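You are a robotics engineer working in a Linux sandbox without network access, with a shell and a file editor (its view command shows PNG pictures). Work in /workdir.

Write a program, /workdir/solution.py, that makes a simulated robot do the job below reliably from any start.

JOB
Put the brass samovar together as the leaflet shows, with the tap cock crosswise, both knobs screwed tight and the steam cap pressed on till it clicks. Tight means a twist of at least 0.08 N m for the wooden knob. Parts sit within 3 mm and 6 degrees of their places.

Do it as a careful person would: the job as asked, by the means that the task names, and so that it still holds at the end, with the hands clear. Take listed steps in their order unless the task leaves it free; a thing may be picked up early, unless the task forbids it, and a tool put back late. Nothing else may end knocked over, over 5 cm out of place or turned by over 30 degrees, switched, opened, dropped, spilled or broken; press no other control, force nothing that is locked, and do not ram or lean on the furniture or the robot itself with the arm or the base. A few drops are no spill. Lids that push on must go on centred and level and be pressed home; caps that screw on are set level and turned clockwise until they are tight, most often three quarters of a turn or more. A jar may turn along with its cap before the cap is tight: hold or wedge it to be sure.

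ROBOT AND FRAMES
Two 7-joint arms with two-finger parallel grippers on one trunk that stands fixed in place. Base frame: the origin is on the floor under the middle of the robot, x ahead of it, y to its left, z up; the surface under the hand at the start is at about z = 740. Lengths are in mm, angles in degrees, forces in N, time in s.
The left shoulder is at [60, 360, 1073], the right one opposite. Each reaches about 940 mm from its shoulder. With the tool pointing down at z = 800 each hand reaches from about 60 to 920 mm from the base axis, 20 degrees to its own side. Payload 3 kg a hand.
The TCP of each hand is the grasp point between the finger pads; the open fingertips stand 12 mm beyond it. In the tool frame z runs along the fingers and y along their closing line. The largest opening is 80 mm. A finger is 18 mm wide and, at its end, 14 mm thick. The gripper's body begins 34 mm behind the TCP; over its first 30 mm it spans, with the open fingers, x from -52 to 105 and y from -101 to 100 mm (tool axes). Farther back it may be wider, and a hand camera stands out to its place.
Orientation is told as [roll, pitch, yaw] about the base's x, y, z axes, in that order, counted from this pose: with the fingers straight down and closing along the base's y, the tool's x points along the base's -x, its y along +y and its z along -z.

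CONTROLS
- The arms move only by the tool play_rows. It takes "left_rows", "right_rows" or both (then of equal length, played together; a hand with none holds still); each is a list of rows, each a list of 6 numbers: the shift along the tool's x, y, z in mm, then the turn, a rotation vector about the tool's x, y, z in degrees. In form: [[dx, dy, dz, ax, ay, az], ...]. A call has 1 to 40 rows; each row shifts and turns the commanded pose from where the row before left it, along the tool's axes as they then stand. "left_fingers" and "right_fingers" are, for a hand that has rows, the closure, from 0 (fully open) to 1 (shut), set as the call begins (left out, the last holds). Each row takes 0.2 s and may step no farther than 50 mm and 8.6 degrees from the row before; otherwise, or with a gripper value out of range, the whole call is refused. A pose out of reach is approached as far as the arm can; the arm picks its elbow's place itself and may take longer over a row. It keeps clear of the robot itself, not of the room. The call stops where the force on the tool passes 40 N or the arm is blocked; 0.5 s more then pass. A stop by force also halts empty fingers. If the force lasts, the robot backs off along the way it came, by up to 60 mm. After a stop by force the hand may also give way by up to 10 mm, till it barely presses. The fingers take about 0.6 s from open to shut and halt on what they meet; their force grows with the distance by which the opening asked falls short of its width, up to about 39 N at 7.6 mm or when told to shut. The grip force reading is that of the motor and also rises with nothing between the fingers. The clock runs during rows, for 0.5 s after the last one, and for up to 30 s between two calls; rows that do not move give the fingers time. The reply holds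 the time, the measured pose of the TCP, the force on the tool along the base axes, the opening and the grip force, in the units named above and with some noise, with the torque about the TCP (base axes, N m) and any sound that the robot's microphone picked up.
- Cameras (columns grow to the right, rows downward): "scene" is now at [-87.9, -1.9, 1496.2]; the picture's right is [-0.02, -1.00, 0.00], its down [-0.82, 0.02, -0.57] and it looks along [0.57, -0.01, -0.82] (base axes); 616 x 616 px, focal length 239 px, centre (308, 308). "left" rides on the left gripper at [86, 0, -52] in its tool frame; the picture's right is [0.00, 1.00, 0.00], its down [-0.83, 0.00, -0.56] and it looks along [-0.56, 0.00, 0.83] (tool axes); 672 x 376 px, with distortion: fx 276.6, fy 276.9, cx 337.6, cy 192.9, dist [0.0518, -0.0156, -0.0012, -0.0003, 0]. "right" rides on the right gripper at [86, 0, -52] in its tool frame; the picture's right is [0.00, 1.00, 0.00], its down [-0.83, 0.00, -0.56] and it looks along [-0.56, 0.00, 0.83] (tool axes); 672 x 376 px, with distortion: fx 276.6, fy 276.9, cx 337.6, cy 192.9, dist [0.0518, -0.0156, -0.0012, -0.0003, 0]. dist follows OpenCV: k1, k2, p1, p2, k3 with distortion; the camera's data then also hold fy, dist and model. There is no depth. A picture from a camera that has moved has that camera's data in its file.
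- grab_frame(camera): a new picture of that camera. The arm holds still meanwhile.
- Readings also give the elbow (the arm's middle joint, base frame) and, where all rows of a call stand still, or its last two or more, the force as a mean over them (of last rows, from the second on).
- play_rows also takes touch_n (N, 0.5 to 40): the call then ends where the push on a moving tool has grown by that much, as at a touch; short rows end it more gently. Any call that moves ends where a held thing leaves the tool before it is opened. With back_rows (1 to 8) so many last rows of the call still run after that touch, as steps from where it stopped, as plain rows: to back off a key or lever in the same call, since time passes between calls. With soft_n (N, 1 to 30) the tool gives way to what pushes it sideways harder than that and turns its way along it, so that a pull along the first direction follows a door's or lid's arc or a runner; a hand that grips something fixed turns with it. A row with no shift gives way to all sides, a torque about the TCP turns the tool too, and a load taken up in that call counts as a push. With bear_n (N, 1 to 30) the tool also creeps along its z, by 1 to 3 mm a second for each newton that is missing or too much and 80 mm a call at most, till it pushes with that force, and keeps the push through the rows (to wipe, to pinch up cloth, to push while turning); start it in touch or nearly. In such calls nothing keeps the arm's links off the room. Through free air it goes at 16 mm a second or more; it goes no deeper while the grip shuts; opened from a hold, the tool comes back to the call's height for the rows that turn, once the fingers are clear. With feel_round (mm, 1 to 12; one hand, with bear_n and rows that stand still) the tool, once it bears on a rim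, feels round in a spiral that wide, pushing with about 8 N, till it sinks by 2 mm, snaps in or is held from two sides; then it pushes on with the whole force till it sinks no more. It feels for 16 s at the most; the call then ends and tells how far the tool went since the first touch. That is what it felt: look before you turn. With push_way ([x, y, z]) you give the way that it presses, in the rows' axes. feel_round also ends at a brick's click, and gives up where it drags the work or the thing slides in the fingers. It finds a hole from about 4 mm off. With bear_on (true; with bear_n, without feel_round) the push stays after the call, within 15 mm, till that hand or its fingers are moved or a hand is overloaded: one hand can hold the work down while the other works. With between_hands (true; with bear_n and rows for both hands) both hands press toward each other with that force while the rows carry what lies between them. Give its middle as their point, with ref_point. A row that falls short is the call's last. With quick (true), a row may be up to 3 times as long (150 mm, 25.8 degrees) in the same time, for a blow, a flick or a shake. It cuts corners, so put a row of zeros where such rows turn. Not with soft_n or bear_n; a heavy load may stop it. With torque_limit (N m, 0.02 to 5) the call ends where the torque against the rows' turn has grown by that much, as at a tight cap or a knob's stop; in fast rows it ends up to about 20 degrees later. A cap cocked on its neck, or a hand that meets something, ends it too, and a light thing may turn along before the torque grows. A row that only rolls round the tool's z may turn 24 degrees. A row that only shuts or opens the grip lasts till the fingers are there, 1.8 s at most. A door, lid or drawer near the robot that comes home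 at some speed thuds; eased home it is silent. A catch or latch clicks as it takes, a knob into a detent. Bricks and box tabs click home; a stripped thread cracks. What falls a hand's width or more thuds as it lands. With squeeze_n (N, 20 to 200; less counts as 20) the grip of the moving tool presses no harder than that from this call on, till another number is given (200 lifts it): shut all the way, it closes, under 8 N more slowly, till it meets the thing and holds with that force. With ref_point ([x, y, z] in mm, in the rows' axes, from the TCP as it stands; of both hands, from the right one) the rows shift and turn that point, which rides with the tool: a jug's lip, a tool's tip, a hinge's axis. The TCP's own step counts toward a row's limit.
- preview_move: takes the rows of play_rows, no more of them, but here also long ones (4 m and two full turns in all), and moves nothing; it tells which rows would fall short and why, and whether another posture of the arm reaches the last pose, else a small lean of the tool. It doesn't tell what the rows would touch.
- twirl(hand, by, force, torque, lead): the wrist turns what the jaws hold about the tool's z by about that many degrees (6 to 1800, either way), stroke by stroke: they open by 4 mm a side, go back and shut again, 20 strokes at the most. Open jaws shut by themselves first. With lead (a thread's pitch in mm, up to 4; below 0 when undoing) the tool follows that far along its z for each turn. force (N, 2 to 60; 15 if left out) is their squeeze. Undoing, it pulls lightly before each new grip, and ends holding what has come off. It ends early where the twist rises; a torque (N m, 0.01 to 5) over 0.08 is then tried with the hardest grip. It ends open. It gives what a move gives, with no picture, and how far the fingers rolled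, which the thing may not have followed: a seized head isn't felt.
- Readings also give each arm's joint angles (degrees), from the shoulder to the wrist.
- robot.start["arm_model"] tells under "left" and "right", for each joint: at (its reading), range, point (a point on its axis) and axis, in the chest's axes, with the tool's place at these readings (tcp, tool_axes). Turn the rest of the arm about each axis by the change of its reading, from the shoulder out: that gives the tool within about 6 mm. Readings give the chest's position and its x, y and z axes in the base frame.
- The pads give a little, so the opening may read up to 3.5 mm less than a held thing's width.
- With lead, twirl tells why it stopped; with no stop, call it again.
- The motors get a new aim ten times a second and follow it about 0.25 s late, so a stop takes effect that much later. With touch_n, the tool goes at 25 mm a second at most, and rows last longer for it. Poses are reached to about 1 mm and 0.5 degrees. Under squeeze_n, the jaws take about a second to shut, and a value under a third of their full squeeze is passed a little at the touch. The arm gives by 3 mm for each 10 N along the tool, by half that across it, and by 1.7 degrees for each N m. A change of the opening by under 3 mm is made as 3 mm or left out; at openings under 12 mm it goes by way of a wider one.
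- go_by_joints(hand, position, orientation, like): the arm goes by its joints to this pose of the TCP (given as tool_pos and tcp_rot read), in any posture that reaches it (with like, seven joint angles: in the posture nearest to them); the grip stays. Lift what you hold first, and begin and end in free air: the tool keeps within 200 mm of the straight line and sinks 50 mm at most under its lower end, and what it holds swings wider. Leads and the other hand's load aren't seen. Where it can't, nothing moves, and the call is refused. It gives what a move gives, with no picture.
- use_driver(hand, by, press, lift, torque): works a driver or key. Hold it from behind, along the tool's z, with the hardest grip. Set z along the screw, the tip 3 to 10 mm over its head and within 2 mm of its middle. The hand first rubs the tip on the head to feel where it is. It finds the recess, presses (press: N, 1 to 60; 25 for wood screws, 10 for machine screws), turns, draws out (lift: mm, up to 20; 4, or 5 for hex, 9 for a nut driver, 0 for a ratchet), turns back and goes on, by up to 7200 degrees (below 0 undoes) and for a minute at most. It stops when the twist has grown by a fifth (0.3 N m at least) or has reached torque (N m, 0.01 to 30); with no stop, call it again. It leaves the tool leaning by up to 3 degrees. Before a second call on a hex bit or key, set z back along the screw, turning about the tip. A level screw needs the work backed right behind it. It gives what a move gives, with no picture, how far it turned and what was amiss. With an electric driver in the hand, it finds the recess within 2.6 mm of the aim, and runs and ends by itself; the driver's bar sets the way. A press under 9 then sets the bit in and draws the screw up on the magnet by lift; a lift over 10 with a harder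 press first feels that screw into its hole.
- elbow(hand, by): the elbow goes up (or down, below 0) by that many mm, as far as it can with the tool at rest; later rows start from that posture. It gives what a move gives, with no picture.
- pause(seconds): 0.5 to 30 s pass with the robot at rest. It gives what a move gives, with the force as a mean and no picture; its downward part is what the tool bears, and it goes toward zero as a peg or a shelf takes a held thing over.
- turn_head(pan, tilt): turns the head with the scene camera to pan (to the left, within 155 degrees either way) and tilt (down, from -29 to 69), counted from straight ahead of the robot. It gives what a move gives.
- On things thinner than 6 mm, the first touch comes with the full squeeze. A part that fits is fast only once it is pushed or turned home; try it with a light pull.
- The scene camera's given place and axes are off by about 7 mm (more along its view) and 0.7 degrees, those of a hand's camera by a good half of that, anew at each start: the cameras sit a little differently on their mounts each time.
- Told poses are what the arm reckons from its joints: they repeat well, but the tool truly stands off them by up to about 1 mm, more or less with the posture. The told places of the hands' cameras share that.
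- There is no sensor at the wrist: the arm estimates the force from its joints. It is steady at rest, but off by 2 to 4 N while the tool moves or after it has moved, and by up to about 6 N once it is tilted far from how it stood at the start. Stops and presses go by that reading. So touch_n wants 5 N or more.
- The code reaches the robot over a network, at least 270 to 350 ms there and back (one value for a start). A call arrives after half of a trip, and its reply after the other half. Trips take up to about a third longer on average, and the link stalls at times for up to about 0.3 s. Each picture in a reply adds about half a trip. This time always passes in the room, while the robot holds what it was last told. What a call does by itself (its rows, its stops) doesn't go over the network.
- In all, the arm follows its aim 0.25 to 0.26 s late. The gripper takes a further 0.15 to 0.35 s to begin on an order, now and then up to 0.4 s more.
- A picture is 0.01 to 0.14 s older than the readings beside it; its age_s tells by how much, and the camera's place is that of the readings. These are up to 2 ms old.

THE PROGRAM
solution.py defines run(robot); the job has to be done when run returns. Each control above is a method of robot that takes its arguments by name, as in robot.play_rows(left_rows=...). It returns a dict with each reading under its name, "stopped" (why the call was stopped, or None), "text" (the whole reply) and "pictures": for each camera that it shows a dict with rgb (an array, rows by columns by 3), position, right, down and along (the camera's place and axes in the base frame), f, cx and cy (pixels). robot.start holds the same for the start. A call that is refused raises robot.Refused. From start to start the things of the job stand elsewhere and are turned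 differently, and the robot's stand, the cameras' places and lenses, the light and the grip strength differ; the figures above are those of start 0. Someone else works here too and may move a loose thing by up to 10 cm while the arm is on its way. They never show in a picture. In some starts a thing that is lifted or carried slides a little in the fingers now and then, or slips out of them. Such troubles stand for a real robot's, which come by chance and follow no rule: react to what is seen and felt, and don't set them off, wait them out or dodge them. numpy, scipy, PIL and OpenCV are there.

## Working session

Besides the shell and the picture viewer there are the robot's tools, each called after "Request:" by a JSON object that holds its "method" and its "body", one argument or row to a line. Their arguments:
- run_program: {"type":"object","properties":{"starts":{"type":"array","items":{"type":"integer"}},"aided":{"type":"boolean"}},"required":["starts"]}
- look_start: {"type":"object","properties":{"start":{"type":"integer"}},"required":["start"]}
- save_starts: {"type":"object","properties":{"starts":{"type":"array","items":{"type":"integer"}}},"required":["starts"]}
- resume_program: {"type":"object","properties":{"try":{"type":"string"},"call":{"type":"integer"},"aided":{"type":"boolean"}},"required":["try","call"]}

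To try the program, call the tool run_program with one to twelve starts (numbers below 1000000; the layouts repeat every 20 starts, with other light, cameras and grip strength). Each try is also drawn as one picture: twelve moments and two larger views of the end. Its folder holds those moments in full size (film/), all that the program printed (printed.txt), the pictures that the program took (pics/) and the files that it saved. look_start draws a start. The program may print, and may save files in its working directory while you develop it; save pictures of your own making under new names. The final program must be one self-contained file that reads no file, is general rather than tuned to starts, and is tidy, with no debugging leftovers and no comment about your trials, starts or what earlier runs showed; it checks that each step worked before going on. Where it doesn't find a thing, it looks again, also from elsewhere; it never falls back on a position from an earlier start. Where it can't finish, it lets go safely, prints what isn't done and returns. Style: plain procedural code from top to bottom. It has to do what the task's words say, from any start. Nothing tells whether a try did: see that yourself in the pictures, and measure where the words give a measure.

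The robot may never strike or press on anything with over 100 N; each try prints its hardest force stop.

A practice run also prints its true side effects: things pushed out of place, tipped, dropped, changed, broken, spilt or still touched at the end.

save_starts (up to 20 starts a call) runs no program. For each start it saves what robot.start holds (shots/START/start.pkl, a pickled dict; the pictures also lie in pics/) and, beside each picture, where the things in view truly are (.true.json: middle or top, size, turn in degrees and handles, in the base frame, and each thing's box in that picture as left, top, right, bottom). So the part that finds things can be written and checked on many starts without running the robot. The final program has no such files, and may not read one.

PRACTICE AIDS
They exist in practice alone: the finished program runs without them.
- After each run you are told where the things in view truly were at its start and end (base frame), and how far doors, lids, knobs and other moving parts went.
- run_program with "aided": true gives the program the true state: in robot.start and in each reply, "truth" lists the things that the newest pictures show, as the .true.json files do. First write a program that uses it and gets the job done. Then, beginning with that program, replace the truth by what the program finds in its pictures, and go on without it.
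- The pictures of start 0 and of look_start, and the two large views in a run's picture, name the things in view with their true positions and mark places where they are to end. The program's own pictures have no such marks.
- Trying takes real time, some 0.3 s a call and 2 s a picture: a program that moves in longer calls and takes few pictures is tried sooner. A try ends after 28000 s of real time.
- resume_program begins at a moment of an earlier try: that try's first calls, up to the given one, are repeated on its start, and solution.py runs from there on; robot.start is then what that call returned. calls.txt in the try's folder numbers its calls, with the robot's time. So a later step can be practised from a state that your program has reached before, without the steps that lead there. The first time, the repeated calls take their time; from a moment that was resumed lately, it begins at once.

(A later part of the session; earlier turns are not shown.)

```bash
cd /workdir && cat src/d_plan.py
```

```text
# ---------------------------------------------------------------- what is in the way

def carried(part):
    """Is a part in a hand, or fitted on one that is?"""
    return part in dict(HELD.values()) or part in FITTED and carried(SEATS[part][0])


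def standing(*without):
    return {part: pose for part, pose in POSE.items() if part not in without and not carried(part)}


def update(part, pose):
    """Note a part's pose; what is fitted on it goes along."""
    for other in FITTED:
        if SEATS[other][0] == part and other in POSE:
            update(other, pose @ (inverse(POSE[part]) @ POSE[other] if part in POSE else shift(*SEATS[other][1])))
    POSE[part] = pose


def points_of(part):
    return np.vstack([shape['points'] for shape in SHAPES[kind(part)]])


def middle_of(part, pose):
    return apply(pose, (0, 0, points_of(part)[:, 2].max() / 2))


def size_of(part, pose):
    """How far a part reaches out sideways from its middle."""
    return length((apply(pose, points_of(part)) - middle_of(part, pose))[:, :2]).max()


def cylinders_of(part, pose):
    rows = []
    for shape in SHAPES[kind(part)]:
        points = apply(pose, shape['points'])
        (x, y), radius = cv2.minEnclosingCircle(points[:, :2].astype(np.float32))
        rows.append((x, y, radius, points[:, 2].max()))
    return np.array(rows)


def obstacles(*without):
    return np.vstack([ROOM['clutter']] + [cylinders_of(*item) for item in standing(*without).items()])


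def map_clutter(views):
    """Cylinders for what else stands on the table. The wide thing is the leaflet, which leans back."""
    share, weight = ground_map(views, [free_pixels(view, POSE) for view in views], 'table', 0)
    covered = ((share * weight < 0.5) & (weight > 0.5) & ROOM['top']).astype(np.uint8)
    covered = cv2.morphologyEx(covered, cv2.MORPH_OPEN, np.ones((9, 9), np.uint8))
    _, labels, stats, _ = cv2.connectedComponentsWithStats(covered)
    leaning = np.minimum(5.7 * np.cumsum(covered, axis=0), 275)
    tops = TABLE + np.where(stats[labels, cv2.CC_STAT_WIDTH] > 60, leaning, 180)
    cylinders = np.dstack([GROUND[..., :2], np.full(tops.shape, 11), tops])
    return cylinders[::4, ::4][covered[::4, ::4] > 0]


def inland(points):
    """How far points are from the table's edge."""
    cells = (np.reshape(points, (-1, 3))[:, :2] - GROUND[0, 0, :2]) / 4
    return 4 * sample(ROOM['inland'], cells[:, ::-1])


def room_round(balls, cylinders):
    return min(gap(balls, cylinders), (balls[:, 2] - balls[:, 3]).min() - TABLE)


def clearance(hand, tool, cylinders):
    """The room round an arm and what it holds."""
    balls = [arm_balls(hand, tool), finger_balls(tool, reading(hand, 'opening') if hand in HELD else 80)]
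    if hand in HELD:
        part, hold = HELD[hand]
        balls.append(balls_at(apply(tool @ hold, points_of(part)[::3]), 12))
    return room_round(np.vstack(balls), cylinders)


def cruise(hand, goal, width=None):
    """Go to a pose through free air, no higher than it takes to clear everything."""
    cylinders, step = obstacles(), 25 if hand in HELD else 45
    for height in np.arange(max(tool_of(hand)[2, 3], goal[2, 3]), 1250, 20):
        poses = route(hand, goal, height, step)
        if all(clearance(hand, pose, cylinders) > 14 for pose in poses if pose[2, 3] > height - 2):
            break
    else:
        raise Trouble(f'there is no clear way for the {hand} hand')
    stopped = follow(hand, poses, step + 3, width=width)
    if stopped:
        raise Trouble(f'the {hand} hand was stopped on its way ({stopped})')


def untwist(hand):
    """Turn an upper arm that has wound itself round back. Where it stands upright, that hardly moves the tool."""
    outward = 23 * SIDE[hand]
    cruise(hand, from_polar(hand, (outward, 565, 1080, 0, 0, outward)))
    for distance, height in ((505, 1140), (565, 1140), (470, 1160), (620, 1160), (505, 1180)):
        goal = from_polar(hand, (outward, distance, height, 0, 0, outward))
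        if abs(reading(hand, 'joint angles')[2]) > 30:
            with suppress(LINK['robot'].Refused):
                call('go_by_joints', hand=hand, position=goal[:3, 3].tolist(), orientation=[0, 0, outward],
                     like=[-23, 0, 0, 110, 0, 70, 0])
    AIM.pop(hand)


def travel(hand, goal, width=None):
    """Cruise to a pose, starting and ending in the elbow-up posture that the plans count on."""
    if abs(reading(hand, 'joint angles')[2]) > 70:
        untwist(hand)
    cruise(hand, goal, width)
    sag = posture(hand, goal)[1][2] - reading(hand, 'elbow')[2]
    if sag > 25:
        call('elbow', hand=hand, by=float(sag))
    if miss(hand, goal) > 4:
        settle(hand, goal)


def parking(hand):
    return tool_at((430, 520 * SIDE[hand], 1080))


def park(hand):
    if miss(hand, parking(hand)) > 20:
        travel(hand, parking(hand), None if hand in HELD else 80)


# ---------------------------------------------------------------- choosing grips and places

def side_grip(rest, height, yaw, tilt):
    """The tool pose on a lying part, at some height of its axis, with the fingertips off the table."""
    point = apply(rest, (0, 0, height))
    tool = tool_at(point, yaw, tilt) @ shift(z=min(0, point[2] - 13.3 - abs(tilt) / 8))
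    return inverse(rest) @ tool


def grips(part, pose, final):
    """Ways to take a part, for fitting it (final) or just moving it: cost, tool pose on it, width."""
    name, rest, tilts = kind(part), rest_of(part, pose), (0, -10, 10, -20, 20)
    if rest[2, 2] < -0.9:
        return [(abs(tilt) / 2, side_grip(rest, -1.5, yaw, tilt), SIDE_GRIPS[name][0][1])
                for yaw in range(0, 360, 15) for tilt in ([50] if final else tilts)]
    if lies(part, pose) and rest[2, 2] < 0.4:
        (end, thin), (middle, thick), long = SIDE_GRIPS[name]
        if final or middle is None:
            return [(0, side_grip(rest, end, 0, -np.degrees(np.arcsin(rest[2, 2]))), thin)]
        return [(abs(tilt) / 2 + abs(skew) + 12 * bool(yaw % 180), side_grip(rest, middle, yaw + skew, tilt),
                 long if yaw % 180 else thick)
                for yaw in range(0, 360, 90 if long else 180) for skew in (0, -15, 15)
                for tilt in (*tilts, -30, 30, -45, 45)]
    height, width = GRIPS[name]
    yaws = {'cock': (0, 180), 'teapot': (-40, -20, 0, 20, 40, 140, 160, 180, 200, 220)}.get(name, range(0, 360, 15))
    if lies(part, pose):
        yaws = [bearing(rest[2]), bearing(-rest[2])]
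    elif name == 'cock':
        tilts = [-25] if final else [*tilts, -25]
    elif final and name in ('knob', 'cap'):
        tilts = [0]
    elif name == 'lid' and 'knob 1' in FITTED:
        yaws = [yaw for yaw in yaws if 30 <= yaw % 90 <= 60]
    elif name == 'boiler' and 'lid' in FITTED:
        height += 11.5
    # The heavy tap is least likely to tip the boiler in the fingers if they close along it.
    return [(abs(tilt) / 2 + (name == 'boiler') * abs(yaw % 180 - 90) / 12,
             tool_at((0, 0, height + (name != 'cock') * abs(tilt) / 10), yaw, tilt), width)
            for yaw in yaws for tilt in tilts]


def opening_for(width):
    return min(80, width + 13)


def strain(hand, tool, width, cylinders, finger_cylinders):
    """What a tool pose costs in lack of room and reach; inf if the arm cannot take it."""
    if not (in_reach(hand, tool) and in_reach(hand, raised(tool, 55))):
        return np.inf
    room = min(room_round(arm_balls(hand, tool), cylinders) + 2, gap(finger_balls(tool, width), finger_cylinders))
    reach, roll = stretch(hand, tool), posture(hand, tool)[3]
    if room < 2.5:
        return np.inf
    return max(0, 22 - room) + max(0, abs(roll) - 70) / 12 + max(0, reach - 650, 280 - reach) / 5


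def plan(part, options, goals, hands=HANDS, support=None):
    """The cheapest way to take a part to one of the goals: hand, grip, width and goal, or None.

    Each goal comes with a cost of its own; a goal of None is left open till the part is stood up.
    """
    cylinders, beside = obstacles(part), obstacles(part, support)
    best, choice = np.inf, None
    for hand in hands:
        costs = [cost + strain(hand, POSE[part] @ grip, opening_for(width), cylinders, beside)
                 for cost, grip, width in options]
        for index in np.argsort(costs):
            _, grip, width = options[index]
            for extra, goal in goals:
                total = costs[index] + extra
                if total < best - 0.5 and goal is not None:
                    total += strain(hand, goal @ grip, opening_for(width), cylinders, beside)
                    total += length(rotation_of(inverse(POSE[part]) @ goal)) / 60
                if total < best - 0.5:
                    best, choice = total, (hand, grip, width, goal)
    return choice


def spins(part, seat):
    """The poses, each with a cost, in which a part may go on its seat."""
    if part == 'boiler':
        return [(abs(yaw), shift(*seat[:3, 3]) @ turn(z=bearing(ROOM['site'][:3, 0]) + yaw)) for yaw in (0, -12, 12)]
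    yaws = {'lid': [0], 'teapot': [0], 'cock': (0, 180)}.get(part, range(0, 360, 15))
    return [(0, seat @ turn(z=yaw)) for yaw in yaws]


def tower_on(site):
    return cylinders_of('boiler', raised(site, SEATS['boiler'][1][2]))


def least_strain(pose, options, hands, cylinders):
    return min(strain(hand, pose @ grip, opening_for(width), cylinders, cylinders)
               for hand in hands for _, grip, width in options)


def ease_of_taking(part, pose, hands, cylinders):
    """The least strain with which a part that allows only one or two grips can be taken for fitting."""
    options = grips(part, pose, True)
    return 0 if len(options) > 2 else least_strain(pose, options, hands, cylinders)


def spare_places(part, hand, rest):
    """Free places for a part on the table where a hand works with ease, each with a cost."""
    spots = GROUND[::5, ::5].reshape(-1, 3)
    around = np.vstack([obstacles(part), tower_on(ROOM['site'])])
    cylinders = np.vstack([around, tower_on(ROOM['site']) + (0, 0, 75, 0)])
    size = size_of(part, rest)
    free = (length(spots[:, None, :2] - cylinders[:, :2]) - cylinders[:, 2]).min(1) - size
    away = spots - shoulder(hand)
    costs = (np.maximum(0, 100 - free) + np.maximum(0, np.abs(length(away[:, :2]) - 500) - 90)
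             + np.maximum(0, 150 - inland(spots)) / 3 + length((spots - POSE[part][:3, 3])[:, :2]) / 15) / 3
    costs[(free < 20) | (inland(spots) < size + 55) | (np.abs(spots[:, 1]) > 470)] = np.inf
    places = []
    for _ in range(5):
        index = costs.argmin()
        for yaw in range(0, 360, 30):
            place = resting(rest, *spots[index, :2], yaw)
            places.append((costs[index] + 2 * ease_of_taking(part, place, [hand], around), place))
        costs[length(spots - spots[index]) < 70] = np.inf
    return places


def loose():
    """The parts that may be moved about on the table."""
    return standing('foot', 'block', *FITTED)


def under_boiler(part):
    """Is it the boiler, with what is on it, that keeps both hands from a loose part?"""
    options = grips(part, POSE[part], False)
    fitted, lifted = (least_strain(POSE[part], options, HANDS, obstacles(*without)) for without in (loose(), SEATS))
    return 'boiler' in FITTED and lifted < fitted == np.inf


def elbow_room(part, tower):
    """How much room is to spare between the samovar's site and the hand that is to take a part."""
    needed = 100 if lies(part, POSE[part]) or part == 'cock' else 85
    return gap(balls_at(middle_of(part, POSE[part]), needed), tower) + 35 * (part == 'grate')


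def in_the_way(site):
    """The parts that would be hard to take with the samovar on a site."""
    tower = tower_on(site)
    return [part for part, pose in loose().items() if part != 'boiler'
            and (elbow_room(part, tower) < 0 or ease_of_taking(part, pose, HANDS, tower) == np.inf)]


def site_cost(site, slack):
    """What speaks against building the samovar on a site."""
    spot, fixed, tower = site[:3, 3], obstacles(*SEATS, 'foot'), tower_on(site)
    if (max(length((spot - shoulder(hand))[:2]) for hand in HANDS) > 690 + slack or inland(spot) < 90 - slack
            or gap(balls_at(spot, 90 - slack), np.vstack([fixed, cylinders_of('boiler', POSE['boiler'])])) < 0
            or gap(balls_at(spot + (0, 0, 170), 150 - slack), fixed) < 0):
        return np.inf
    at_tap = site @ tool_at((122.5, 0, 132), 180, -25)
    rooms = [elbow_room(part, tower) for part in loose() if part != 'boiler']
    return (sum(min(250, strain(hand, at_tap, 50, fixed, fixed) / 3) for hand in HANDS)
            + sum(100 if room < 0 else max(0, 40 - room) / 3 for room in rooms))


def choose_site():
    """The best site that both arms reach; the foot's own place is preferred."""
    here = POSE['foot'][:3, 3]
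    best = (np.inf, None)
    for spot in [here, *block(np.arange(440, 661, 20), np.arange(-120, 121, 20), [TABLE])]:
        for tap in (180, 150, 210, 120, 240):
            site = shift(*spot[:2], TABLE) @ turn(z=tap)
            cost = site_cost(site, 12 if spot is here else 0)
            if cost == np.inf:
                break
            cost += abs(tap - 180) / 10 + (0 if spot is here else 70 + abs(spot[0] - 560) / 20 + abs(spot[1]) / 15)
            best = min(best, (cost, site), key=lambda option: option[0])
    if best[1] is None:
        raise Trouble('there is no room to build the samovar')
    return best[1]


def plan_move(part, hands):
    """A way to take a part to a free place; one that lies is taken by its end, if that is free."""
    pose = POSE[part]
    choice = lies(part, pose) and plan(part, grips(part, pose, True), [(0, None)], hands)
    for hand in hands:
        choice = choice or plan(part, grips(part, pose, False), spare_places(part, hand, rest_of(part, pose)), [hand])
    return choice


def plan_fitting(part, seat, hands):
    return plan(part, grips(part, POSE[part], True), spins(part, seat), hands, SEATS[part][0])


def meeting(giver, part, grip):
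    """The part's pose for a handover, low over the table where both arms have room, and the taker's grip."""
    cylinders, taker = obstacles(part) + (0, 0, 10, 10), OTHER[giver]
    take = tool_at((0, 0, GRIPS[kind(part)][0]), 180 + bearing(grip[:3, 2]), -25 if part == 'cock' else 0)
    tilt = -np.degrees(np.arccos(grip[:3, 2] @ take[:3, 2])) / 2
    slopes = {yaw: tool_at((0, 0, 0), yaw - 90 * SIDE[giver], tilt) @ inverse(grip) for yaw in (0, -25, 25)}
    spots = block(np.arange(380, 701, 40), np.arange(-280, 281, 40), np.arange(820, 1100, 30))
    costs = ((spots[:, 2] - 820) / 4 + np.maximum(0, 170 - inland(spots)) / 2 + np.abs(spots[:, 1]) / 50
             + np.maximum(0, 130 - length((spots - POSE['foot'][:3, 3])[:, :2])))
    best = (np.inf, None)
    for index in costs.argsort():
        for yaw, slope in slopes.items():
            pose, cost = shift(*spots[index]) @ slope, costs[index] + abs(yaw) / 5
            back = pose @ shift(z=75) @ take
            for hand, tool in ((giver, pose @ grip), (taker, pose @ take), (taker, back @ shift(z=-45)),
                               (taker, back @ turn(z=80 * SIDE[giver]))):
                if cost < best[0]:
                    cost += strain(hand, tool, 45, cylinders, cylinders)
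            best = min(best, (cost, pose), key=lambda option: option[0])
    if best[1] is None:
        raise Trouble('there is no room for a handover')
    return best[1], take
```

```bash
cd /workdir && cat src/f_task.py
```

```text
# ---------------------------------------------------------------- taking and setting down

def squeeze(hand, part, pose, grip, width):
    """Shut the fingers on a part, farther back if they jam on its shoulder, and check that they have it."""
    for _ in range(3):
        settle(hand, pose @ grip)
        jammed = play(hand, [STILL] * 2, 0)['stopped']
        if not jammed and -5 < reading(hand, 'opening') - width < 4:
            HELD[hand] = (part, inverse(grip))
            return
        play(hand, [STILL] * 2, opening_for(width))
        if not jammed:
            break
        grip = grip @ shift(z=-1.5)
    FITTED.discard(part)
    raise Trouble(f'the {hand} hand did not get the {part}')


def grasp(hand, part, grip, width):
    """Take hold of a part; for a loose one, after a last look that it is still there."""
    tool = POSE[part] @ grip
    travel(hand, raised(tool, 55), opening_for(width))
    if part not in FITTED:
        poses, shares = refine(standing(), {part: (1, 1, 1, 0, 0, 0)}, [snap(hand)], (3, 2))
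        if shares[part] < 0.15 or length((poses[part] - POSE[part])[:2, 3]) > 2.5:
            raise Trouble(f'the {part} is no longer where it was seen')
    move(hand, raised(tool, 4), 5, touch_n=8)
    squeeze(hand, part, POSE[part], grip, width)


def pick(hand, part, grip, width):
    grasp(hand, part, grip, width)
    FITTED.discard(part)
    FAST.discard(part)
    move(hand, raised(tool_of(hand), 25), 10)


def tool_for(hand, pose):
    """The tool pose that brings what a hand holds to a pose."""
    return pose @ inverse(HELD[hand][1])


def upright_in(hand):
    """Does a hand hold its part by the upper end?"""
    return HELD[hand][1][2, 2] < -0.8


def release(hand):
    """Open the fingers and draw them away upward."""
    del HELD[hand]
    tool = tool_of(hand)
    play(hand, [STILL] * 2, opening_for(reading(hand, 'opening')))
    slide(hand, raised(tool, 45), 15)


def lower(hand, goal, touch=6):
    """Let a held part sink till it touches; gives how far above its goal that was."""
    tool = tool_for(hand, goal)
    slide(hand, raised(tool, -6), 2, touch_n=touch)
    if reading(hand, 'opening') < 6:
        raise Trouble(f'the {HELD[hand][0]} has slipped from the {hand} hand')
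    return tool_of(hand)[2, 3] - tool[2, 3]


def set_down(hand, place, slid=9):
    """Set a held part down; it may touch as much too early as it can have slid in the fingers."""
    part = HELD[hand][0]
    travel(hand, tool_for(hand, raised(place, 35)))
    if lower(hand, place) > slid:
        ROOM['clutter'] = np.vstack([ROOM['clutter'], cylinders_of(part, place)])
        raise Trouble(f'something is in the way under the {part}')
    release(hand)
    update(part, place)


def set_aside(hand, slid=9):
    """Set what a hand holds down on a free place."""
    part = HELD[hand][0]
    rest = UPRIGHT if upright_in(hand) else rest_of(part, POSE[part])
    cylinders, width = obstacles(), opening_for(reading(hand, 'opening'))
    places = [(cost + strain(hand, tool_for(hand, place), width, cylinders, cylinders), place)
              for cost, place in spare_places(part, hand, rest)]
    cost, place = min(places, key=lambda option: option[0])
    if cost == np.inf:
        raise Trouble(f'there is no free place for the {part}')
    set_down(hand, place, slid)


def hand_over(giver):
    """Pass a part that is held by its lower end to the other hand, which takes it by its upper end."""
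    taker, (part, hold) = OTHER[giver], HELD[giver]
    pose, take = meeting(giver, part, inverse(hold))
    width, views = GRIPS[kind(part)][1], []
    travel(giver, tool_for(giver, pose))
    pose = tool_of(giver) @ hold
    back = pose @ shift(z=75) @ take
    travel(taker, back @ shift(z=-45), max(45, opening_for(width)))
    for tool in (back @ turn(z=80 * SIDE[giver]), back):
        move(taker, tool, 30)
        views.append(snap(taker))
        views[-1]['fingers'] += [(shape, tool_of(giver)) for shape in finger_pieces(reading(giver, 'opening'))]
    if reading(giver, 'opening') < 6:
        raise Trouble(f'the {part} has slipped from the {giver} hand')
    poses, shares = refine({part: pose}, {part: (2.5, 2.5, 2.5, 0.5, 0.5, 0.5)}, views, (10, 6, 4, 2.5, 2))
    if shares[part] > 0.25:
        pose = poses[part]
    move(taker, pose @ shift(z=30) @ take, 15, width=opening_for(width))
    move(taker, pose @ take, 4, touch_n=8)
    squeeze(taker, part, pose, take, width)
    del HELD[giver]
    POSE[part] = pose
    play(giver, [STILL] * 2, min(80, max(width, reading(giver, 'opening')) + 17))
    slide(giver, tool_of(giver) @ shift(z=-70), 15)
    move(taker, tool_of(taker) @ shift(z=-25), 15)
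    park(giver)


def rearrange(wanted):
    """Carry a part to a free place and stand it up there. If it is hemmed in, a neighbour goes instead."""
    spot = middle_of(wanted, POSE[wanted])
    apart = {part: length((middle_of(part, pose) - spot)[:2]) - size_of(part, pose) for part, pose in loose().items()}
    for part in sorted(apart, key=apart.get):
        choice = apart[part] < 130 and plan_move(part, hands_for(POSE[part]))
        if not choice:
            continue
        hand = choice[0]
        locate(hand, part)
        choice = plan_move(part, [hand])
        if choice:
            _, grip, width, place = choice
            pick(hand, part, grip, width)
            if place is not None:
                set_down(hand, place)
            elif upright_in(hand):
                set_aside(hand)
            else:
                hand_over(hand)
                set_aside(OTHER[hand])
            return


# ---------------------------------------------------------------- fitting

PROBES = [(radius * np.cos(angle), radius * np.sin(angle))
          for radius, count in ((0, 1), (1.2, 6), (2.4, 10), (0, 1), (3.6, 14), (0, 1))
          for angle in np.linspace(0, 2 * np.pi, count, endpoint=False)]


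def hover(hand, goal, height):
    travel(hand, tool_for(hand, raised(goal, height + 30)))
    move(hand, tool_for(hand, raised(goal, height)), 4, touch_n=7)


def insert(hand, part, goal):
    """Lower a part onto its seat, feeling round where it meets a rim.

    One that has slid in the fingers is home early; that shows once a rim has been felt higher up.
    """
    height, home = SEATS[part][2] + 6, min(0.75 * SEATS[part][2], 8.5)
    hover(hand, goal, height)
    for x, y in PROBES:
        aim = shift(x, y) @ goal
        settle(hand, tool_for(hand, raised(aim, height)))
        height = lower(hand, aim, 8 if part == 'cap' else 6)
        if height < -4.5:
            raise Trouble(f'there is nothing under the {part}')
        if height < home:
            return
        home, height = np.clip(height - 3.5, home, 12), height + 7
        move(hand, tool_for(hand, raised(aim, height)), 5)
    raise Trouble(f'the {part} does not go into its place')


def insert_cock(hand, goal):
    """The boiler tips under a push on its tap too light to feel, so the camera watches whether the tap gives."""
    hover(hand, goal, 27)
    for offset in (0, -1.8, 1.8, -3.6, 3.6, -5.4, 5.4):
        tool = tool_for(hand, goal @ shift(x=offset))
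        settle(hand, raised(tool, 27))
        at_rest = spout_end(hand)
        if at_rest is None:
            raise Trouble('the tap is not to be seen')
        for height in (16.5, 9):
            move(hand, raised(tool, height), 2)
            end = spout_end(hand)
            if end is None or end < at_rest - 2.7:
                break
        else:
            move(hand, raised(tool, 1.2), 2)
            return
        move(hand, raised(tool, 27), 3)
    raise Trouble('the cock does not go into the tap')


def screw_tight(hand, goal):
    """Twirl a knob down, each turn from over its stud and clear of the lid's collar; tells whether it got tight."""
    spot = (*tool_of(hand)[:2, 3], tool_for(hand, goal)[2, 3] + 2.5)
    for _ in range(10):
        stopped = call('twirl', hand=hand, by=360, force=15, torque=0.13, lead=0.8)['stopped']
        if 'torque asked' in str(stopped):
            return True
        if reading(hand, 'opening') < 6:
            break
        settle(hand, tool_at(spot, bearing(-tool_of(hand)[:3, 0])))
    return False


def press(hand, forces):
    """Push down ever harder till there is a click, then take the push off again; tells whether it clicked."""
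    for force in forces:
        if 'snap' not in LINK['heard']:
            play(hand, [STILL] * 10, bear_n=force)
    for _ in range(3):
        push = reading(hand, 'wrist_force')[2]
        if push > 4:
            slide(hand, raised(tool_of(hand), 0.3 * (push - 2)), 3)
    return 'snap' in LINK['heard']


def press_cap(hand):
    """Press the cap on in the grip or, if it takes more than the grip holds, with the shut fingertips."""
    tool = tool_of(hand)
    if press(hand, (12, 20)):
        return True
    play(hand, [STILL] * 2, opening_for(reading(hand, 'opening')))
    slide(hand, raised(tool, 22), 10)
    play(hand, [STILL] * 2, 0)
    slide(hand, raised(tool, 22) @ shift(y=5), 5)
    return press(hand, (8, 16, 24, 30))


def fasten(hand, part, goal):
    """Make a part that is in its place fast in the way it takes, and let go of it."""
    FITTED.add(part)
    update(part, goal)
    if screw_tight(hand, goal) if kind(part) == 'knob' else part != 'cap' or press_cap(hand):
        FAST.add(part)
    release(hand)


def put_in(hand, part, goal):
    LINK['heard'] = ''
    if part == 'cock':
        insert_cock(hand, goal)
    else:
        insert(hand, part, goal)
    fasten(hand, part, goal)


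def lift_boiler_off(part):
    """Stand the boiler aside again to get at a part that has rolled under it. The crown would be in the way."""
    choice = 'crown' not in FITTED and plan_move('boiler', HANDS)
    if choice:
        hand, grip, width, place = choice
        park(OTHER[hand])
        STEPS.insert(0, 'boiler')
        pick(hand, 'boiler', grip, width)
        set_down(hand, place)
        rearrange(part)


def take_for_fitting(part):
    """Get a part from the table into a hand that can fit it: gives the hand and the part's goal."""
    for _ in range(5):
        choice = not lies(part, POSE[part]) and plan_fitting(part, seat_of(part), HANDS)
        if not choice:
            if under_boiler(part):
                lift_boiler_off(part)
                raise Trouble(f'the {part} was out of reach under the boiler')
            rearrange(part)
            continue
        hand = choice[0]
        seat = find_seat(hand, part)
        locate(hand, part)
        choice = not lies(part, POSE[part]) and plan_fitting(part, seat, [hand])
        if choice:
            _, grip, width, goal = choice
            pick(hand, part, grip, width)
            return hand, goal
    raise Trouble(f'there is no way to take the {part}')


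def put_right(hand, part):
    """Check a part on the samovar; one that is loose, turned or askew is taken hold of again and put right."""
    for tries_left in (2, 1, 0):
        fast = part in FAST or kind(part) not in ('grate', 'knob', 'cap')
        seated, straight = (fast, True) if part == 'grate' else inspect(hand, part)
        if fast and seated and straight:
            FAULTY.discard(part)
            return
        choice = tries_left and plan_fitting(part, seat_of(part), HANDS)
        if not choice:
            break
        hand, grip, width, goal = choice
        park(OTHER[hand])
        if SEATS[part][0] == 'lid':
            grasp(hand, part, grip, width)
            fasten(hand, part, POSE[part])
        elif seated:
            grasp(hand, part, grip, width)
            follow(hand, [tool_for(hand, raised(pose, 1.5)) for pose in (POSE[part], goal)], 1)
            move(hand, tool_for(hand, goal), 1)
            fasten(hand, part, goal)
        else:
            pick(hand, part, grip, width)
            put_in(hand, part, goal)
    FAULTY.add(part)


def fit(part):
    """Fit a part, unless it is on already, and check it."""
    if part not in POSE:
        raise Trouble(f'the {part} is not to be found')
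    hand = hands_for(seat_of(part))[0]
    if part not in FITTED:
        hand, goal = take_for_fitting(part)
        put_in(hand, part, goal)
    put_right(hand, part)
    if SEATS[part][0] == 'lid':
        SHAPES['lid'] += [piece(shape['colour'], shape['points'] + SEATS[part][1]) for shape in SHAPES[kind(part)]]
        del POSE[part]


# ---------------------------------------------------------------- the job

def prepare_site():
    """Stand the foot where both arms reach it, with room all round."""
    def choose(hands):
        choice = plan('foot', grips('foot', POSE['foot'], True), spins('foot', ROOM['site']), hands)
        if not choice:
            raise Trouble('the foot cannot be taken where it is')
        return choice

    ROOM['site'] = choose_site()
    for part in 2 * in_the_way(ROOM['site']):
        if part in in_the_way(ROOM['site']):
            rearrange(part)
    if length((ROOM['site'] - POSE['foot'])[:2, 3]) > 5:
        hand = choose(HANDS)[0]
        locate(hand, 'foot')
        _, grip, width, place = choose([hand])
        pick(hand, 'foot', grip, width)
        set_down(hand, place)


def assemble():
    """Go on with the leaflet from where the work stands."""
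    for part in {'foot', 'boiler'} - set(POSE):
        raise Trouble(f'the {part} is not to be found')
    if 'boiler' not in FITTED:
        prepare_site()
    while STEPS:
        fit(STEPS[0])
        del STEPS[0]


def note_drop(hand):
    """A part that has slipped out right over its seat counts as being on it, till a look tells otherwise."""
    part, hold = HELD.pop(hand)
    pose = tool_of(hand) @ hold
    if part == STEPS[0] and length((pose - seat_of(part))[:2, 3]) < 15:
        FITTED.add(part)
        update(part, shift(*seat_of(part)[:3, 3]) @ turn(z=bearing(pose[:3, 0])))


def let_go():
    """Get both hands free and clear, setting down what they hold."""
    call('pause', seconds=1.5)
    for hand in sorted(HANDS, key=lambda hand: hand in HELD):
        if hand in HELD and reading(hand, 'opening') < 6:
            note_drop(hand)
        if hand in HELD and HELD[hand][0] in FITTED:
            release(hand)
        elif tool_of(hand)[2, 3] < 1060:
            slide(hand, raised(tool_of(hand), 55) if hand in HELD else tool_of(hand) @ shift(z=-55), 10)
    for hand in list(HELD):
        park(OTHER[hand])
        set_aside(hand, 27)
    for hand in HANDS:
        park(hand)


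def run(robot):
    LINK.update(robot=robot, readings=robot.start, heard='')
    ROOM['clutter'] = np.zeros((0, 4))
    # Screwing and pressing can turn the lid and the cock, so these two are checked again.
    STEPS[:] = ['grate', 'boiler', 'cock', 'lid', 'knob 1', 'knob 2', 'cap', 'lid', 'cock',
                'crown', 'teapot', 'teapot lid', 'cock']
    troubles = []
    while STEPS and len(troubles) < 24:
        try:
            if troubles:
                let_go()
            take_stock()
            assemble()
        except Exception as trouble:
            print(trouble)
            troubles.append(str(trouble))
            if troubles[-5:].count(str(trouble)) == 5:
                break
    try:
        let_go()
    except Exception as trouble:
        print(trouble)
    undone = [part for part in SEATS if part in STEPS or part in FAULTY]
    print('not done: ' + ', '.join(undone) if undone else 'the samovar is put together')
```

```bash
cd /workdir && cat src/e_look.py; cat dev.py; cat tail.py; cat build.py
```

```text
# ---------------------------------------------------------------- looking

LEVEL = (4, 4, 2, 0, 0, 0)
TURNING = (4, 4, 2, 0, 0, 5)
ANY_WAY = (3, 3, 3, 3, 3, 5)
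ROUND = ('lid', 'foot', 'crown', 'teapot lid', 'grate')
LARGEST_FIRST = ('boiler', 'lid', 'foot', 'teapot', 'block', 'crown', 'grate', 'teapot lid', 'cock',
                 'knob 2', 'knob 1', 'cap')


def snap(hand):
    """A view from a hand's camera. Its told place is steadier than the tool's, and so corrects that."""
    view = make_view(hand, call('grab_frame', camera=hand)['pictures'][hand], reading(hand, 'opening'))
    BIAS[hand] = BIAS.get(hand, 0) + 0.25 * (view['tool'] - tool_of(hand))[:3, 3]
    return view


def look(hand, point, rolls=(90, -90)):
    """Views of a point from close above. Opposite views cancel what is left of the mount's error."""
    park(OTHER[hand])
    away, cylinders = point - shoulder(hand), obstacles()
    for height in np.arange(point[2] + 70, 1250, 15):
        tools = {roll: from_polar(hand, (bearing(away), length(away[:2]), height, 0, 0,
                                         bearing(away) + SIDE[hand] * roll)) for roll in range(-90, 91, 30)}
        if min(clearance(hand, tool, cylinders) for tool in tools.values()) > 22:
            break
    views = []
    for roll in rolls if reading(hand, 'joint angles')[6] > 0 else rolls[::-1]:
        travel(hand, tools[roll], 80)
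        views.append(snap(hand))
    return views


def top_of(part):
    return np.append(middle_of(part, POSE[part])[:2], cylinders_of(part, POSE[part])[:, 3].max())


def variants(part, pose):
    """A pose on the table and, if that is easily mistaken for it, the one that points the other way."""
    if part in ('boiler', 'teapot') or lean_of(pose) > 45:
        return [pose, nudge(pose, np.array([0, 0, 0, 0, 0, 180]), middle_of(part, pose))]
    if part == 'crown':
        return [pose, nudge(pose, np.array([0, 0, 0, 180, 0, 0]), middle_of(part, pose))]
    return [pose]


def turn_lid(pose, known, views):
    """The lid's pose, turned so that its studs and then its vent lie where the views show them."""
    def best(poses, label):
        return max(poses, key=lambda trial: contrast('lid', {**known, 'lid': trial}, views, label))

    pose = best([pose @ turn(z=yaw) for yaw in np.arange(0, 180, 2)], 'stud')
    pose = refine({**known, 'lid': pose}, {'lid': (0, 0, 0, 0, 0, 2)}, views, (3, 2), 'stud')[0]['lid']
    return best([pose @ turn(z=yaw) for yaw in (0, 178, 179, 180, 181, 182, -2, -1, 1, 2)], 'vent')


def fit_on_table(part, pose, known, views):
    """The exact pose of a part on the table from the nearest views, and the share of its outline seen."""
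    near = sorted(views, key=lambda view: length(view['camera'][:3, 3] - pose[:3, 3]))[:6]
    freedom = LEVEL if part in ROUND and not lies(part, pose) else TURNING
    poses, shares = refine({**known, part: pose}, {part: freedom}, near, (9, 6, 4, 2.5, 2))
    return raised(poses[part], TABLE + rest_of(part, pose)[2, 3] - poses[part][2, 3]), shares[part]


def candidates(part, views, known, region):
    return [option for rest in rests(part) for option in search(part, rest, views, known, region)[:2]]


def identify(part, views, known, region, belief=None):
    """The pose of a part within a region of the table, or None; an earlier belief has to be clearly beaten."""
    found = candidates(part, views, known, region)
    least = max([0.15] + [0.6 * score for score, _ in found])
    fits = [fit_on_table(part, variant, known, views)
            for score, pose in found if score > least for variant in variants(part, pose)]
    needed = {'knob': 0.56, 'cap': 0.56, 'cock': 0.5, 'crown': 0.42}.get(kind(part), 0.33)
    if belief is not None:
        pose, share = fit_on_table(part, belief, known, views)
        fits.append((pose, share + 0.04))
        needed *= 0.75
    return max([(None, needed), *fits], key=lambda fit: fit[1])[0]


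def survey(turn_by):
    """Views of the whole table from both hands."""
    views = []
    height = max(1075, obstacles()[:, 3].max(initial=0) + 45)
    for hand in HANDS:
        park(OTHER[hand])
        for x, y, tilt in ((430, 130, 10), (630, 130, 5), (630, 420, 5), (430, 420, 10)):
            travel(hand, tool_at((x, y * SIDE[hand], height), -turn_by * SIDE[hand], tilt), 80)
            views.append(snap(hand))
    park('right')
    return views


def find_samovar(views):
    """Follow the samovar if it has been pushed along the table."""
    if refine(standing(), {'boiler': TURNING}, views, (9, 6, 4, 2.5, 2))[1]['boiler'] < 0.35:
        region = length((GROUND - POSE['boiler'][:3, 3])[..., :2]) < 150
        found = search('boiler', shift(*SEATS['boiler'][1]), views, standing('foot', *FITTED), region)
        for _, pose in found[:1]:
            update('foot', shift(*(pose - POSE['boiler'])[:2, 3]) @ POSE['foot'])


def on_seat(part):
    """Was the part that is being fitted last known to be at its seat?"""
    return (part == STEPS[0] and part in POSE and SEATS[part][0] in POSE
            and length((POSE[part] - seat_of(part))[:3, 3]) < 25)


def find_parts(views):
    """Find all loose parts anew. One that was put on the samovar and is not on the table is still there."""
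    known = {}
    if 'boiler' in FITTED:
        find_samovar(views)
        known = {part: POSE[part] for part in POSE if part == 'foot' or part in FITTED}
    for part in LARGEST_FIRST:
        if part not in known and part not in FITTED:
            pose = identify(part, views, known, ROOM['top'])
            if pose is not None:
                update(part, pose)
            elif on_seat(part):
                FITTED.add(part)
            else:
                POSE.pop(part, None)
        if part in POSE:
            known[part] = POSE[part]
    ROOM['clutter'] = map_clutter(views)


def missing():
    return [part for part in ('foot', *SEATS) if part not in POSE and part not in FITTED]


def look_closer(views):
    """Views from close above the spots that look most like a missing part."""
    found = [(score, middle_of(part, pose)) for part in missing()
             for score, pose in candidates(part, views, standing(), ROOM['top'])]
    spots = []
    for _, (x, y, _) in sorted(found, key=lambda option: -option[0]):
        spot = np.array([x, y, TABLE + 50])
        if all(length(spot - other) > 50 for other in spots):
            spots.append(spot)
    return [view for spot in spots[:2] for view in look(hands_for(shift(*spot))[0], spot)]


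def calibrate(views):
    """Correct the cameras' mounts by the round parts on the table."""
    known = standing()
    freedom = {part: (10, 10, 0, 0, 0, 0) for part in ROUND if part in known}
    if not freedom:
        raise Trouble('none of the round parts is to be seen')
    POSE.update(refine(known, freedom, views, (12, 8, 5, 3, 2), tune=HANDS)[0])


def take_stock():
    """Survey the table, closer and from other angles while a part is missing; the first survey also calibrates."""
    views, first = [], not ROOM.get('calibrated')
    for turn_by in (0, 45, -45):
        views += survey(turn_by)
        if first and not turn_by:
            ROOM['top'] = table_top(views)
            ROOM['inland'] = distance_transform_edt(np.pad(ROOM['top'], 1))[1:-1, 1:-1]
            POSE.clear()
            for part in ('boiler', 'lid', 'foot'):
                POSE.update({part: pose for _, pose in search(part, UPRIGHT, views, standing(), ROOM['top'])[:1]})
            calibrate(views)
        find_parts(views)
        if missing():
            views += look_closer(views)
            find_parts(views)
        if not missing():
            break
    if first:
        for hand in HANDS:
            part = min((part for part in ROUND if part in POSE),
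                       key=lambda part: abs(length((POSE[part][:3, 3] - shoulder(hand))[:2]) - 480))
            views += look(hand, top_of(part), (90, 0, -90))
        calibrate(views)
        POSE.update({part: fit_on_table(part, pose, standing(), views)[0] for part, pose in POSE.items()})
        ROOM['calibrated'] = True


def locate(hand, part):
    """Measure a loose part from close by, following it if it has been moved a little."""
    for _ in range(3):
        expected, known = middle_of(part, POSE[part]), standing(part)
        views = look(hand, top_of(part))
        region = ROOM['top'] & (length((GROUND - expected)[..., :2]) < 140)
        pose = identify(part, views, known, region, POSE[part])
        if pose is None:
            break
        update(part, turn_lid(pose, known, views) if part == 'lid' else pose)
        if length((middle_of(part, pose) - expected)[:2]) < 20:
            return
    raise Trouble(f'the {part} is not where it was')


def freedom_of(support):
    return TURNING if support in ('boiler', 'lid', 'teapot') else LEVEL


def seat_of(part):
    """Where a part belongs. Tightening the knobs drags the lid clockwise, so it goes on a little short."""
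    lead = 2.5 if part == 'lid' and 'knob 2' not in FITTED else 0
    return POSE[SEATS[part][0]] @ shift(*SEATS[part][1]) @ turn(z=lead)


def find_seat(hand, part):
    """Measure the place where a part is to go."""
    support, offset, entry, label = SEATS[part]
    views = look(hand, seat_of(part)[:3, 3] + (0, 0, entry))
    known, shares = refine(standing(part, 'grate'), {support: freedom_of(support)}, views, (10, 6, 4, 2.5, 2))
    if shares[support] < 0.2:
        raise Trouble(f'the {support} is not where it was')
    update(support, raised(known[support], POSE[support][2, 3] - known[support][2, 3]))
    if label:
        known, shares = refine(known, {support: (1.5, 1.5, 1, 0, 0, 0)}, views, (4, 2.5, 2), label)
        if shares[support] < 0.25:
            raise Trouble(f'the place for the {part} is not to be seen')
    seat = seat_of(part)
    seat[:2, 3] = apply(known[support], offset)[:2]
    return seat


def guesses(part, askew):
    """The parts' poses as they should be and as they may be: with the support dragged round, or the part askew."""
    known, support = standing(), SEATS[part][0]
    drags = [known[support] @ turn(z=yaw) @ inverse(known[support])
             for yaw in {'lid': (0, -5, -10, -15, -22, 5), 'boiler': (0, -8, 8)}.get(support, [0])]
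    along = [support] if part == 'lid' else [support, part]
    poses = [known[part] @ turn(z=way) @ shift(x=lean / 2, z=lean / 3) @ turn(y=lean) @ turn(z=-way)
             for way in range(0, 360, 30) for lean in (9, 18) if askew and support != 'lid']
    return ([{**known, **{name: drag @ known[name] for name in along}} for drag in drags]
            + [{**known, part: pose} for pose in poses])


def inspect(hand, part):
    """Measure a part on the samovar: is it down in its place, and does it point the right way?"""
    support = SEATS[part][0]
    for rolls, askew in (((90, -90), False), ((60, 0, -60), True)):
        views = look(hand, top_of(part), rolls)
        reaches = (12, 8, 6, 4, 2.5, 2) if askew else (8, 6, 4, 2.5, 2)
        fits = [refine(guess, {part: ANY_WAY, support: freedom_of(support)}, views, reaches)
                for guess in guesses(part, askew)]
        poses, shares = max(fits, key=lambda fit: sum(fit[1].values()))
        if shares[part] > 0.3:
            break
    else:
        FITTED.discard(part)
        raise Trouble(f'the {part} is not on the {support}')
    update(support, raised(poses[support], POSE[support][2, 3] - poses[support][2, 3]))
    error = inverse(raised(seat_of(part), (poses[support] - POSE[support])[2, 3])) @ poses[part]
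    # A knob or the cap hides its own mark on the lid, and the cock's flat plate shows its height poorly.
    seated = (length(error[:2, 3]) < (8 if support == 'lid' else 3.5) and lean_of(error) < 6
              and -5 < error[2, 3] < (6.5 if part == 'cock' else 3))
    yaw = bearing(error[:3, 0]) if part in ('boiler', 'cock', 'lid', 'teapot') else 0
    update(part, seat_of(part) @ (shift(*error[:2, 3]) @ turn(z=yaw) if seated else error))
    return seated, part == 'boiler' or abs(wrap(2 * yaw) / 2) < 3.2


def spout_end(hand):
    """The height on the boiler at which a hand's camera, in front of the tap, sees the spout end."""
    view, heights = snap(hand), np.arange(24, -2, -0.5)
    pixels = project(view, apply(POSE['boiler'], block([157], (-1.5, 0, 1.5), heights)))
    profile = sample(view['edges']['brass'], pixels).reshape(3, -1).mean(0)
    falls = profile[:-2] - profile[2:]
    return heights[1 + falls.argmax()] if falls.max() > 0.07 else None
import pickle,time,sys,glob
from core import *
from montage import montage
np.set_printoptions(precision=2,suppress=True,linewidth=200)
NAMES={'samovar foot':'foot','fire grate':'grate','samovar boiler':'boiler','tap cock':'cock','samovar lid':'lid','samovar crown':'crown','small teapot':'teapot','small teapot lid':'teapot lid','wooden knob':'knob','steam cap':'cap'}
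def true_pose(t):
    k=NAMES[t['name']]; c=np.array(t['centre']); yaw=t['yaw']; z=t['foot_top_z'][0]
    if k in LYING and t['tilt']>45:
        return shift(*c)@turn(z=yaw)@turn(y=t['tilt'])@shift(z=-t['size'][2]/2)
    off,d={'boiler':(-40.3,-90),'lid':(0,-90),'cock':(0,90),'teapot':(0,270)}.get(k,(0,0))
    T=shift(c[0],c[1],c[2]-t['size'][2]/2)@turn(z=yaw+d)@shift(x=off)
    return T@shift(y=3.7) if k=='teapot' else T
def truths(lists):
    out={}
    for l in lists:
        for t in l or []:
            if t['name'] in NAMES:
                k=NAMES[t['name']]; T=true_pose(t)
                if k=='knob':
                    k='knob 1' if 'knob 1' not in out or length(out['knob 1'][:3,3]-T[:3,3])<8 else 'knob 2'
                out[k]=T
    return out
def old_tool(s): return s['tool'] if 'tool' in s else np.vstack([np.c_[s['pose'][1],s['pose'][0]],[0,0,0,1]])
def load(f):
    sh=pickle.load(open(f,'rb')); vs=[]
    for s in sh:
        w=s.get('width', s['r'][s['h']+'_opening'] if 'r' in s else 80)
        v=make_view(s['h'],s['pic'],w); v['tag']=s['tag']; v['truth']=s.get('truth'); vs.append(v)
    return vs
def draw(view,poses,parts=None,scale=2,crop=None,reach=3,label='',txt='',fingers=False):
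    im=cv2.resize(np.ascontiguousarray(view['picture']['rgb'][:,:,::-1]),None,fx=scale,fy=scale,interpolation=cv2.INTER_CUBIC)
    allp=[]
    for p in parts or poses:
        st=outline(view,p,poses,label)
        for c,P,uv,n in st:
            allp.append(uv)
            for q in (uv+.5)*scale-.5: cv2.circle(im,tuple(int(round(v)) for v in q),1 if scale>1.5 else 0,(0,255,0),-1)
        if reach:
            P,uv,n=find_edges(view,st,reach)
            for q in (uv+.5)*scale-.5: cv2.circle(im,tuple(int(round(v)) for v in q),1 if scale>3 else 0,(255,0,255),-1)
    if fingers:
        m=cv2.resize(cover(view,view['fingers']),None,fx=scale,fy=scale); cs,_=cv2.findContours((m>.5).astype(np.uint8),0,1); cv2.drawContours(im,cs,-1,(0,255,255),1)
    if crop:
        c=(np.vstack(allp).min(0)+np.vstack(allp).max(0))/2*scale if allp else np.array([336,188.])*scale
        im=cv2.getRectSubPix(im,(crop,crop),tuple(np.round(c)+.5))
    im=cv2.rotate(im,cv2.ROTATE_180); cv2.putText(im,txt,(3,14),0,0.45,(0,255,255),1)
    return im
def yaw_of(k,T): return bearing(T[:3,2]) if k in LYING and lean_of(T)>45 else bearing(T[:3,0])
def diff(k,T,G):
    m=[0,0,{'knob':17,'cap':11}.get(k,0)]
    d=apply(T,m)-apply(G,m); y=wrap(yaw_of(k,T)-yaw_of(k,G))
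    if k=='cock': y=wrap(2*y)/2
    if k in('foot','grate','crown','teapot lid'): y=0
    return np.r_[d,y]
import os
def metas(run):
    M=pickle.load(open(f'runs/{run}/meta.pkl','rb')); fs=sorted((f for f in glob.glob(f'runs/{run}/pics/*.png') if not os.path.basename(f).startswith('000')),key=lambda f:int(os.path.basename(f).split('_')[0]))
    for m,f in zip(M,fs[-len(M):]): m['file']=f
    GAINS.clear()
    for h in HANDS:
        m=[m for m in M if m['h']==h][:1]
        if os.environ.get('NOWB'): GAINS[h]=np.ones(3,np.float32)
        elif m: channels(h,{'rgb':cv2.imread(m[0]['file'])[:,:,::-1]})
    return M
def view_of(run,m,load=False):
    pic=dict(m['pic']); pic['rgb']=cv2.imread(m['file'])[:,:,::-1]
    v=make_view(m['h'],pic,m['width'])
    for d,k in ((POSE,'POSE'),(HELD,'HELD'),(MOUNT,'MOUNT')): d.clear(); d.update(m[k])
    FITTED.clear(); FITTED.update(m['FITTED'])
    if load and m['h'] in HELD: p,hold=HELD[m['h']]; v['fingers']+=pieces_of({p:m['tool']@hold})
    v['truth']=m['truth']; v['tag']=m['tag']
    return v
# ---- debug tail
import pickle, traceback, time
np.set_printoptions(precision=1, suppress=True, linewidth=220)
DBG = {'n': 0, 'shots': [], 'stack': [], 'truth': {}}
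LOG = open('log.txt', 'w')
def log(*a):
    print(f"{LINK['readings'].get('clock', 0):6.0f} #{DBG['n']}", ' ' * len(DBG['stack']), *a, file=LOG, flush=True)
def short(v):
    if isinstance(v, np.ndarray) and v.shape == (4, 4): return f'<{v[0,3]:.1f} {v[1,3]:.1f} {v[2,3]:.1f} y{bearing(v[:3,0]):.1f} l{lean_of(v):.1f}>'
    if isinstance(v, np.ndarray): return str(v) if v.size < 8 else f'arr{v.shape}'
    if isinstance(v, (float, np.floating)): return f'{v:.2f}'
    if isinstance(v, dict): return 'view' if 'picture' in v else '{' + ' '.join(f'{k}:{short(x)}' for k, x in v.items()) + '}' if len(v) < 3 else '{..}'
    if isinstance(v, (list, tuple)): return '(' + ' '.join(short(x) for x in v) + ')' if len(v) < 6 else f'[{len(v)}]'
    return str(v)
def traced(name):
    f = globals()[name]
    def g(*a, **k):
        log('>' + name, *[short(x) for x in a]); DBG['stack'].append(name + ':' + ','.join(x for x in a if isinstance(x, str)))
        try: r = f(*a, **k)
        except Trouble as e: log('!TROUBLE', e); raise
        except Exception as e: log('!ERROR', traceback.format_exc()[-900:]); print('ERROR', repr(e)); raise
        finally: DBG['stack'].pop()
        if r is not None: log('<' + name, short(r))
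        return r
    globals()[name] = g
for _n in DEBUG_NAMES if 'DEBUG_NAMES' in globals() else 'take_stock calibrate locate find_seat inspect grasp pick release lower set_down set_aside rearrange hand_over hover insert insert_cock spout_end screw_tight press_cap press put_right fit choose_site let_go note_drop identify turn_lid meeting untwist find_samovar prepare_site squeeze look_closer lift_boiler_off under_boiler assemble'.split():
    if _n in globals(): traced(_n)
_refine = refine
def refine(poses, freedom, views, *a, **k):
    out, shares = _refine(poses, freedom, views, *a, **k)
    log('refine', len(views), a[1:] or '', *[f'{p} {shares[p]:.2f} {short(out[p])} d{(out[p] - poses[p])[:3, 3]}' for p in freedom if len(freedom) < 3],
        *[np.r_[MOUNT[h][:3, 3], rotation_of(MOUNT[h])] for h in k.get('tune', ())])
    return out, shares
_search = search
def search(part, *a):
    r = _search(part, *a); log('search', part, short(r)); return r
_call = call
def call(control, **k):
    r = _call(control, **k); DBG['n'] += 1
    for t in r.get('truth') or []: DBG['truth'][t['name'] + (str(round(t['centre'][2] / 100)) + str(round(t['centre'][1] / 30)) if 'knob' in t['name'] else '')] = t
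    if control != 'grab_frame':
        h = k.get('hand') or ('left' if 'left_rows' in k else 'right')
        odd = {x: v for x, v in r.items() if not x.startswith(('left_', 'right_', 'chest', 'head')) and "allow a turn" not in x and x not in ("clock", "text", "truth", "pictures") and v is not None}
        log('  .', control[:5], h[0], len(k.get(h + '_rows', [])), {x: v for x, v in k.items() if not x.endswith('rows') and x != 'hand'} or '', short(tool_of(h)), 'F', np.array(r[h + '_wrist_force']),
            'o', r[h + '_opening'], 'j', [round(r[h + '_joint angles'][i]) for i in (0, 2, 6)], round(posture(h, tool_of(h))[3]), odd or '', r['text'] if control == 'twirl' and r.get('fingers rolled', 0) < 350 else '')
    else: DBG['last'] = r.get('truth')
    return r
_snap = snap
def snap(hand, *a):
    v = _snap(hand, *a)
    DBG['shots'].append(dict(n=DBG['n'] + 1, h=hand, pic={k: x for k, x in v['picture'].items() if k != 'rgb'}, tool=v['tool'], width=reading(hand, 'opening'), tag='/'.join(DBG['stack']),
                             truth=DBG['last'], POSE=dict(POSE), HELD=dict(HELD), FITTED=list(FITTED), MOUNT=dict(MOUNT), other=tool_of(OTHER[hand]), other_width=reading(OTHER[hand], 'opening')))
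    log('snap', len(DBG['shots']) - 1, hand)
    return v
_run = run
def run(robot):
    t = time.time()
    try: _run(robot)
    except Exception: print(traceback.format_exc()[-700:]); log(traceback.format_exc())
    pickle.dump(DBG['shots'], open('meta.pkl', 'wb')); pickle.dump((ROOM, POSE), open('room.pkl', 'wb'))
    print('END', len(STEPS), LINK['readings']['clock'], f'real {time.time() - t:.0f}')
import sys,glob
src=''.join(open(f).read() for f in sorted(glob.glob('/workdir/src/[a-f]_*.py')))
src=src.rstrip('\n')+'\n'
open('/workdir/core.py','w').write(src)
if len(sys.argv)>1:
    tail=''.join(open(f).read() for f in sys.argv[1:] if f!='final')
    open('/workdir/solution.py','w').write(src+('\n\n'+tail if tail else ''))
```

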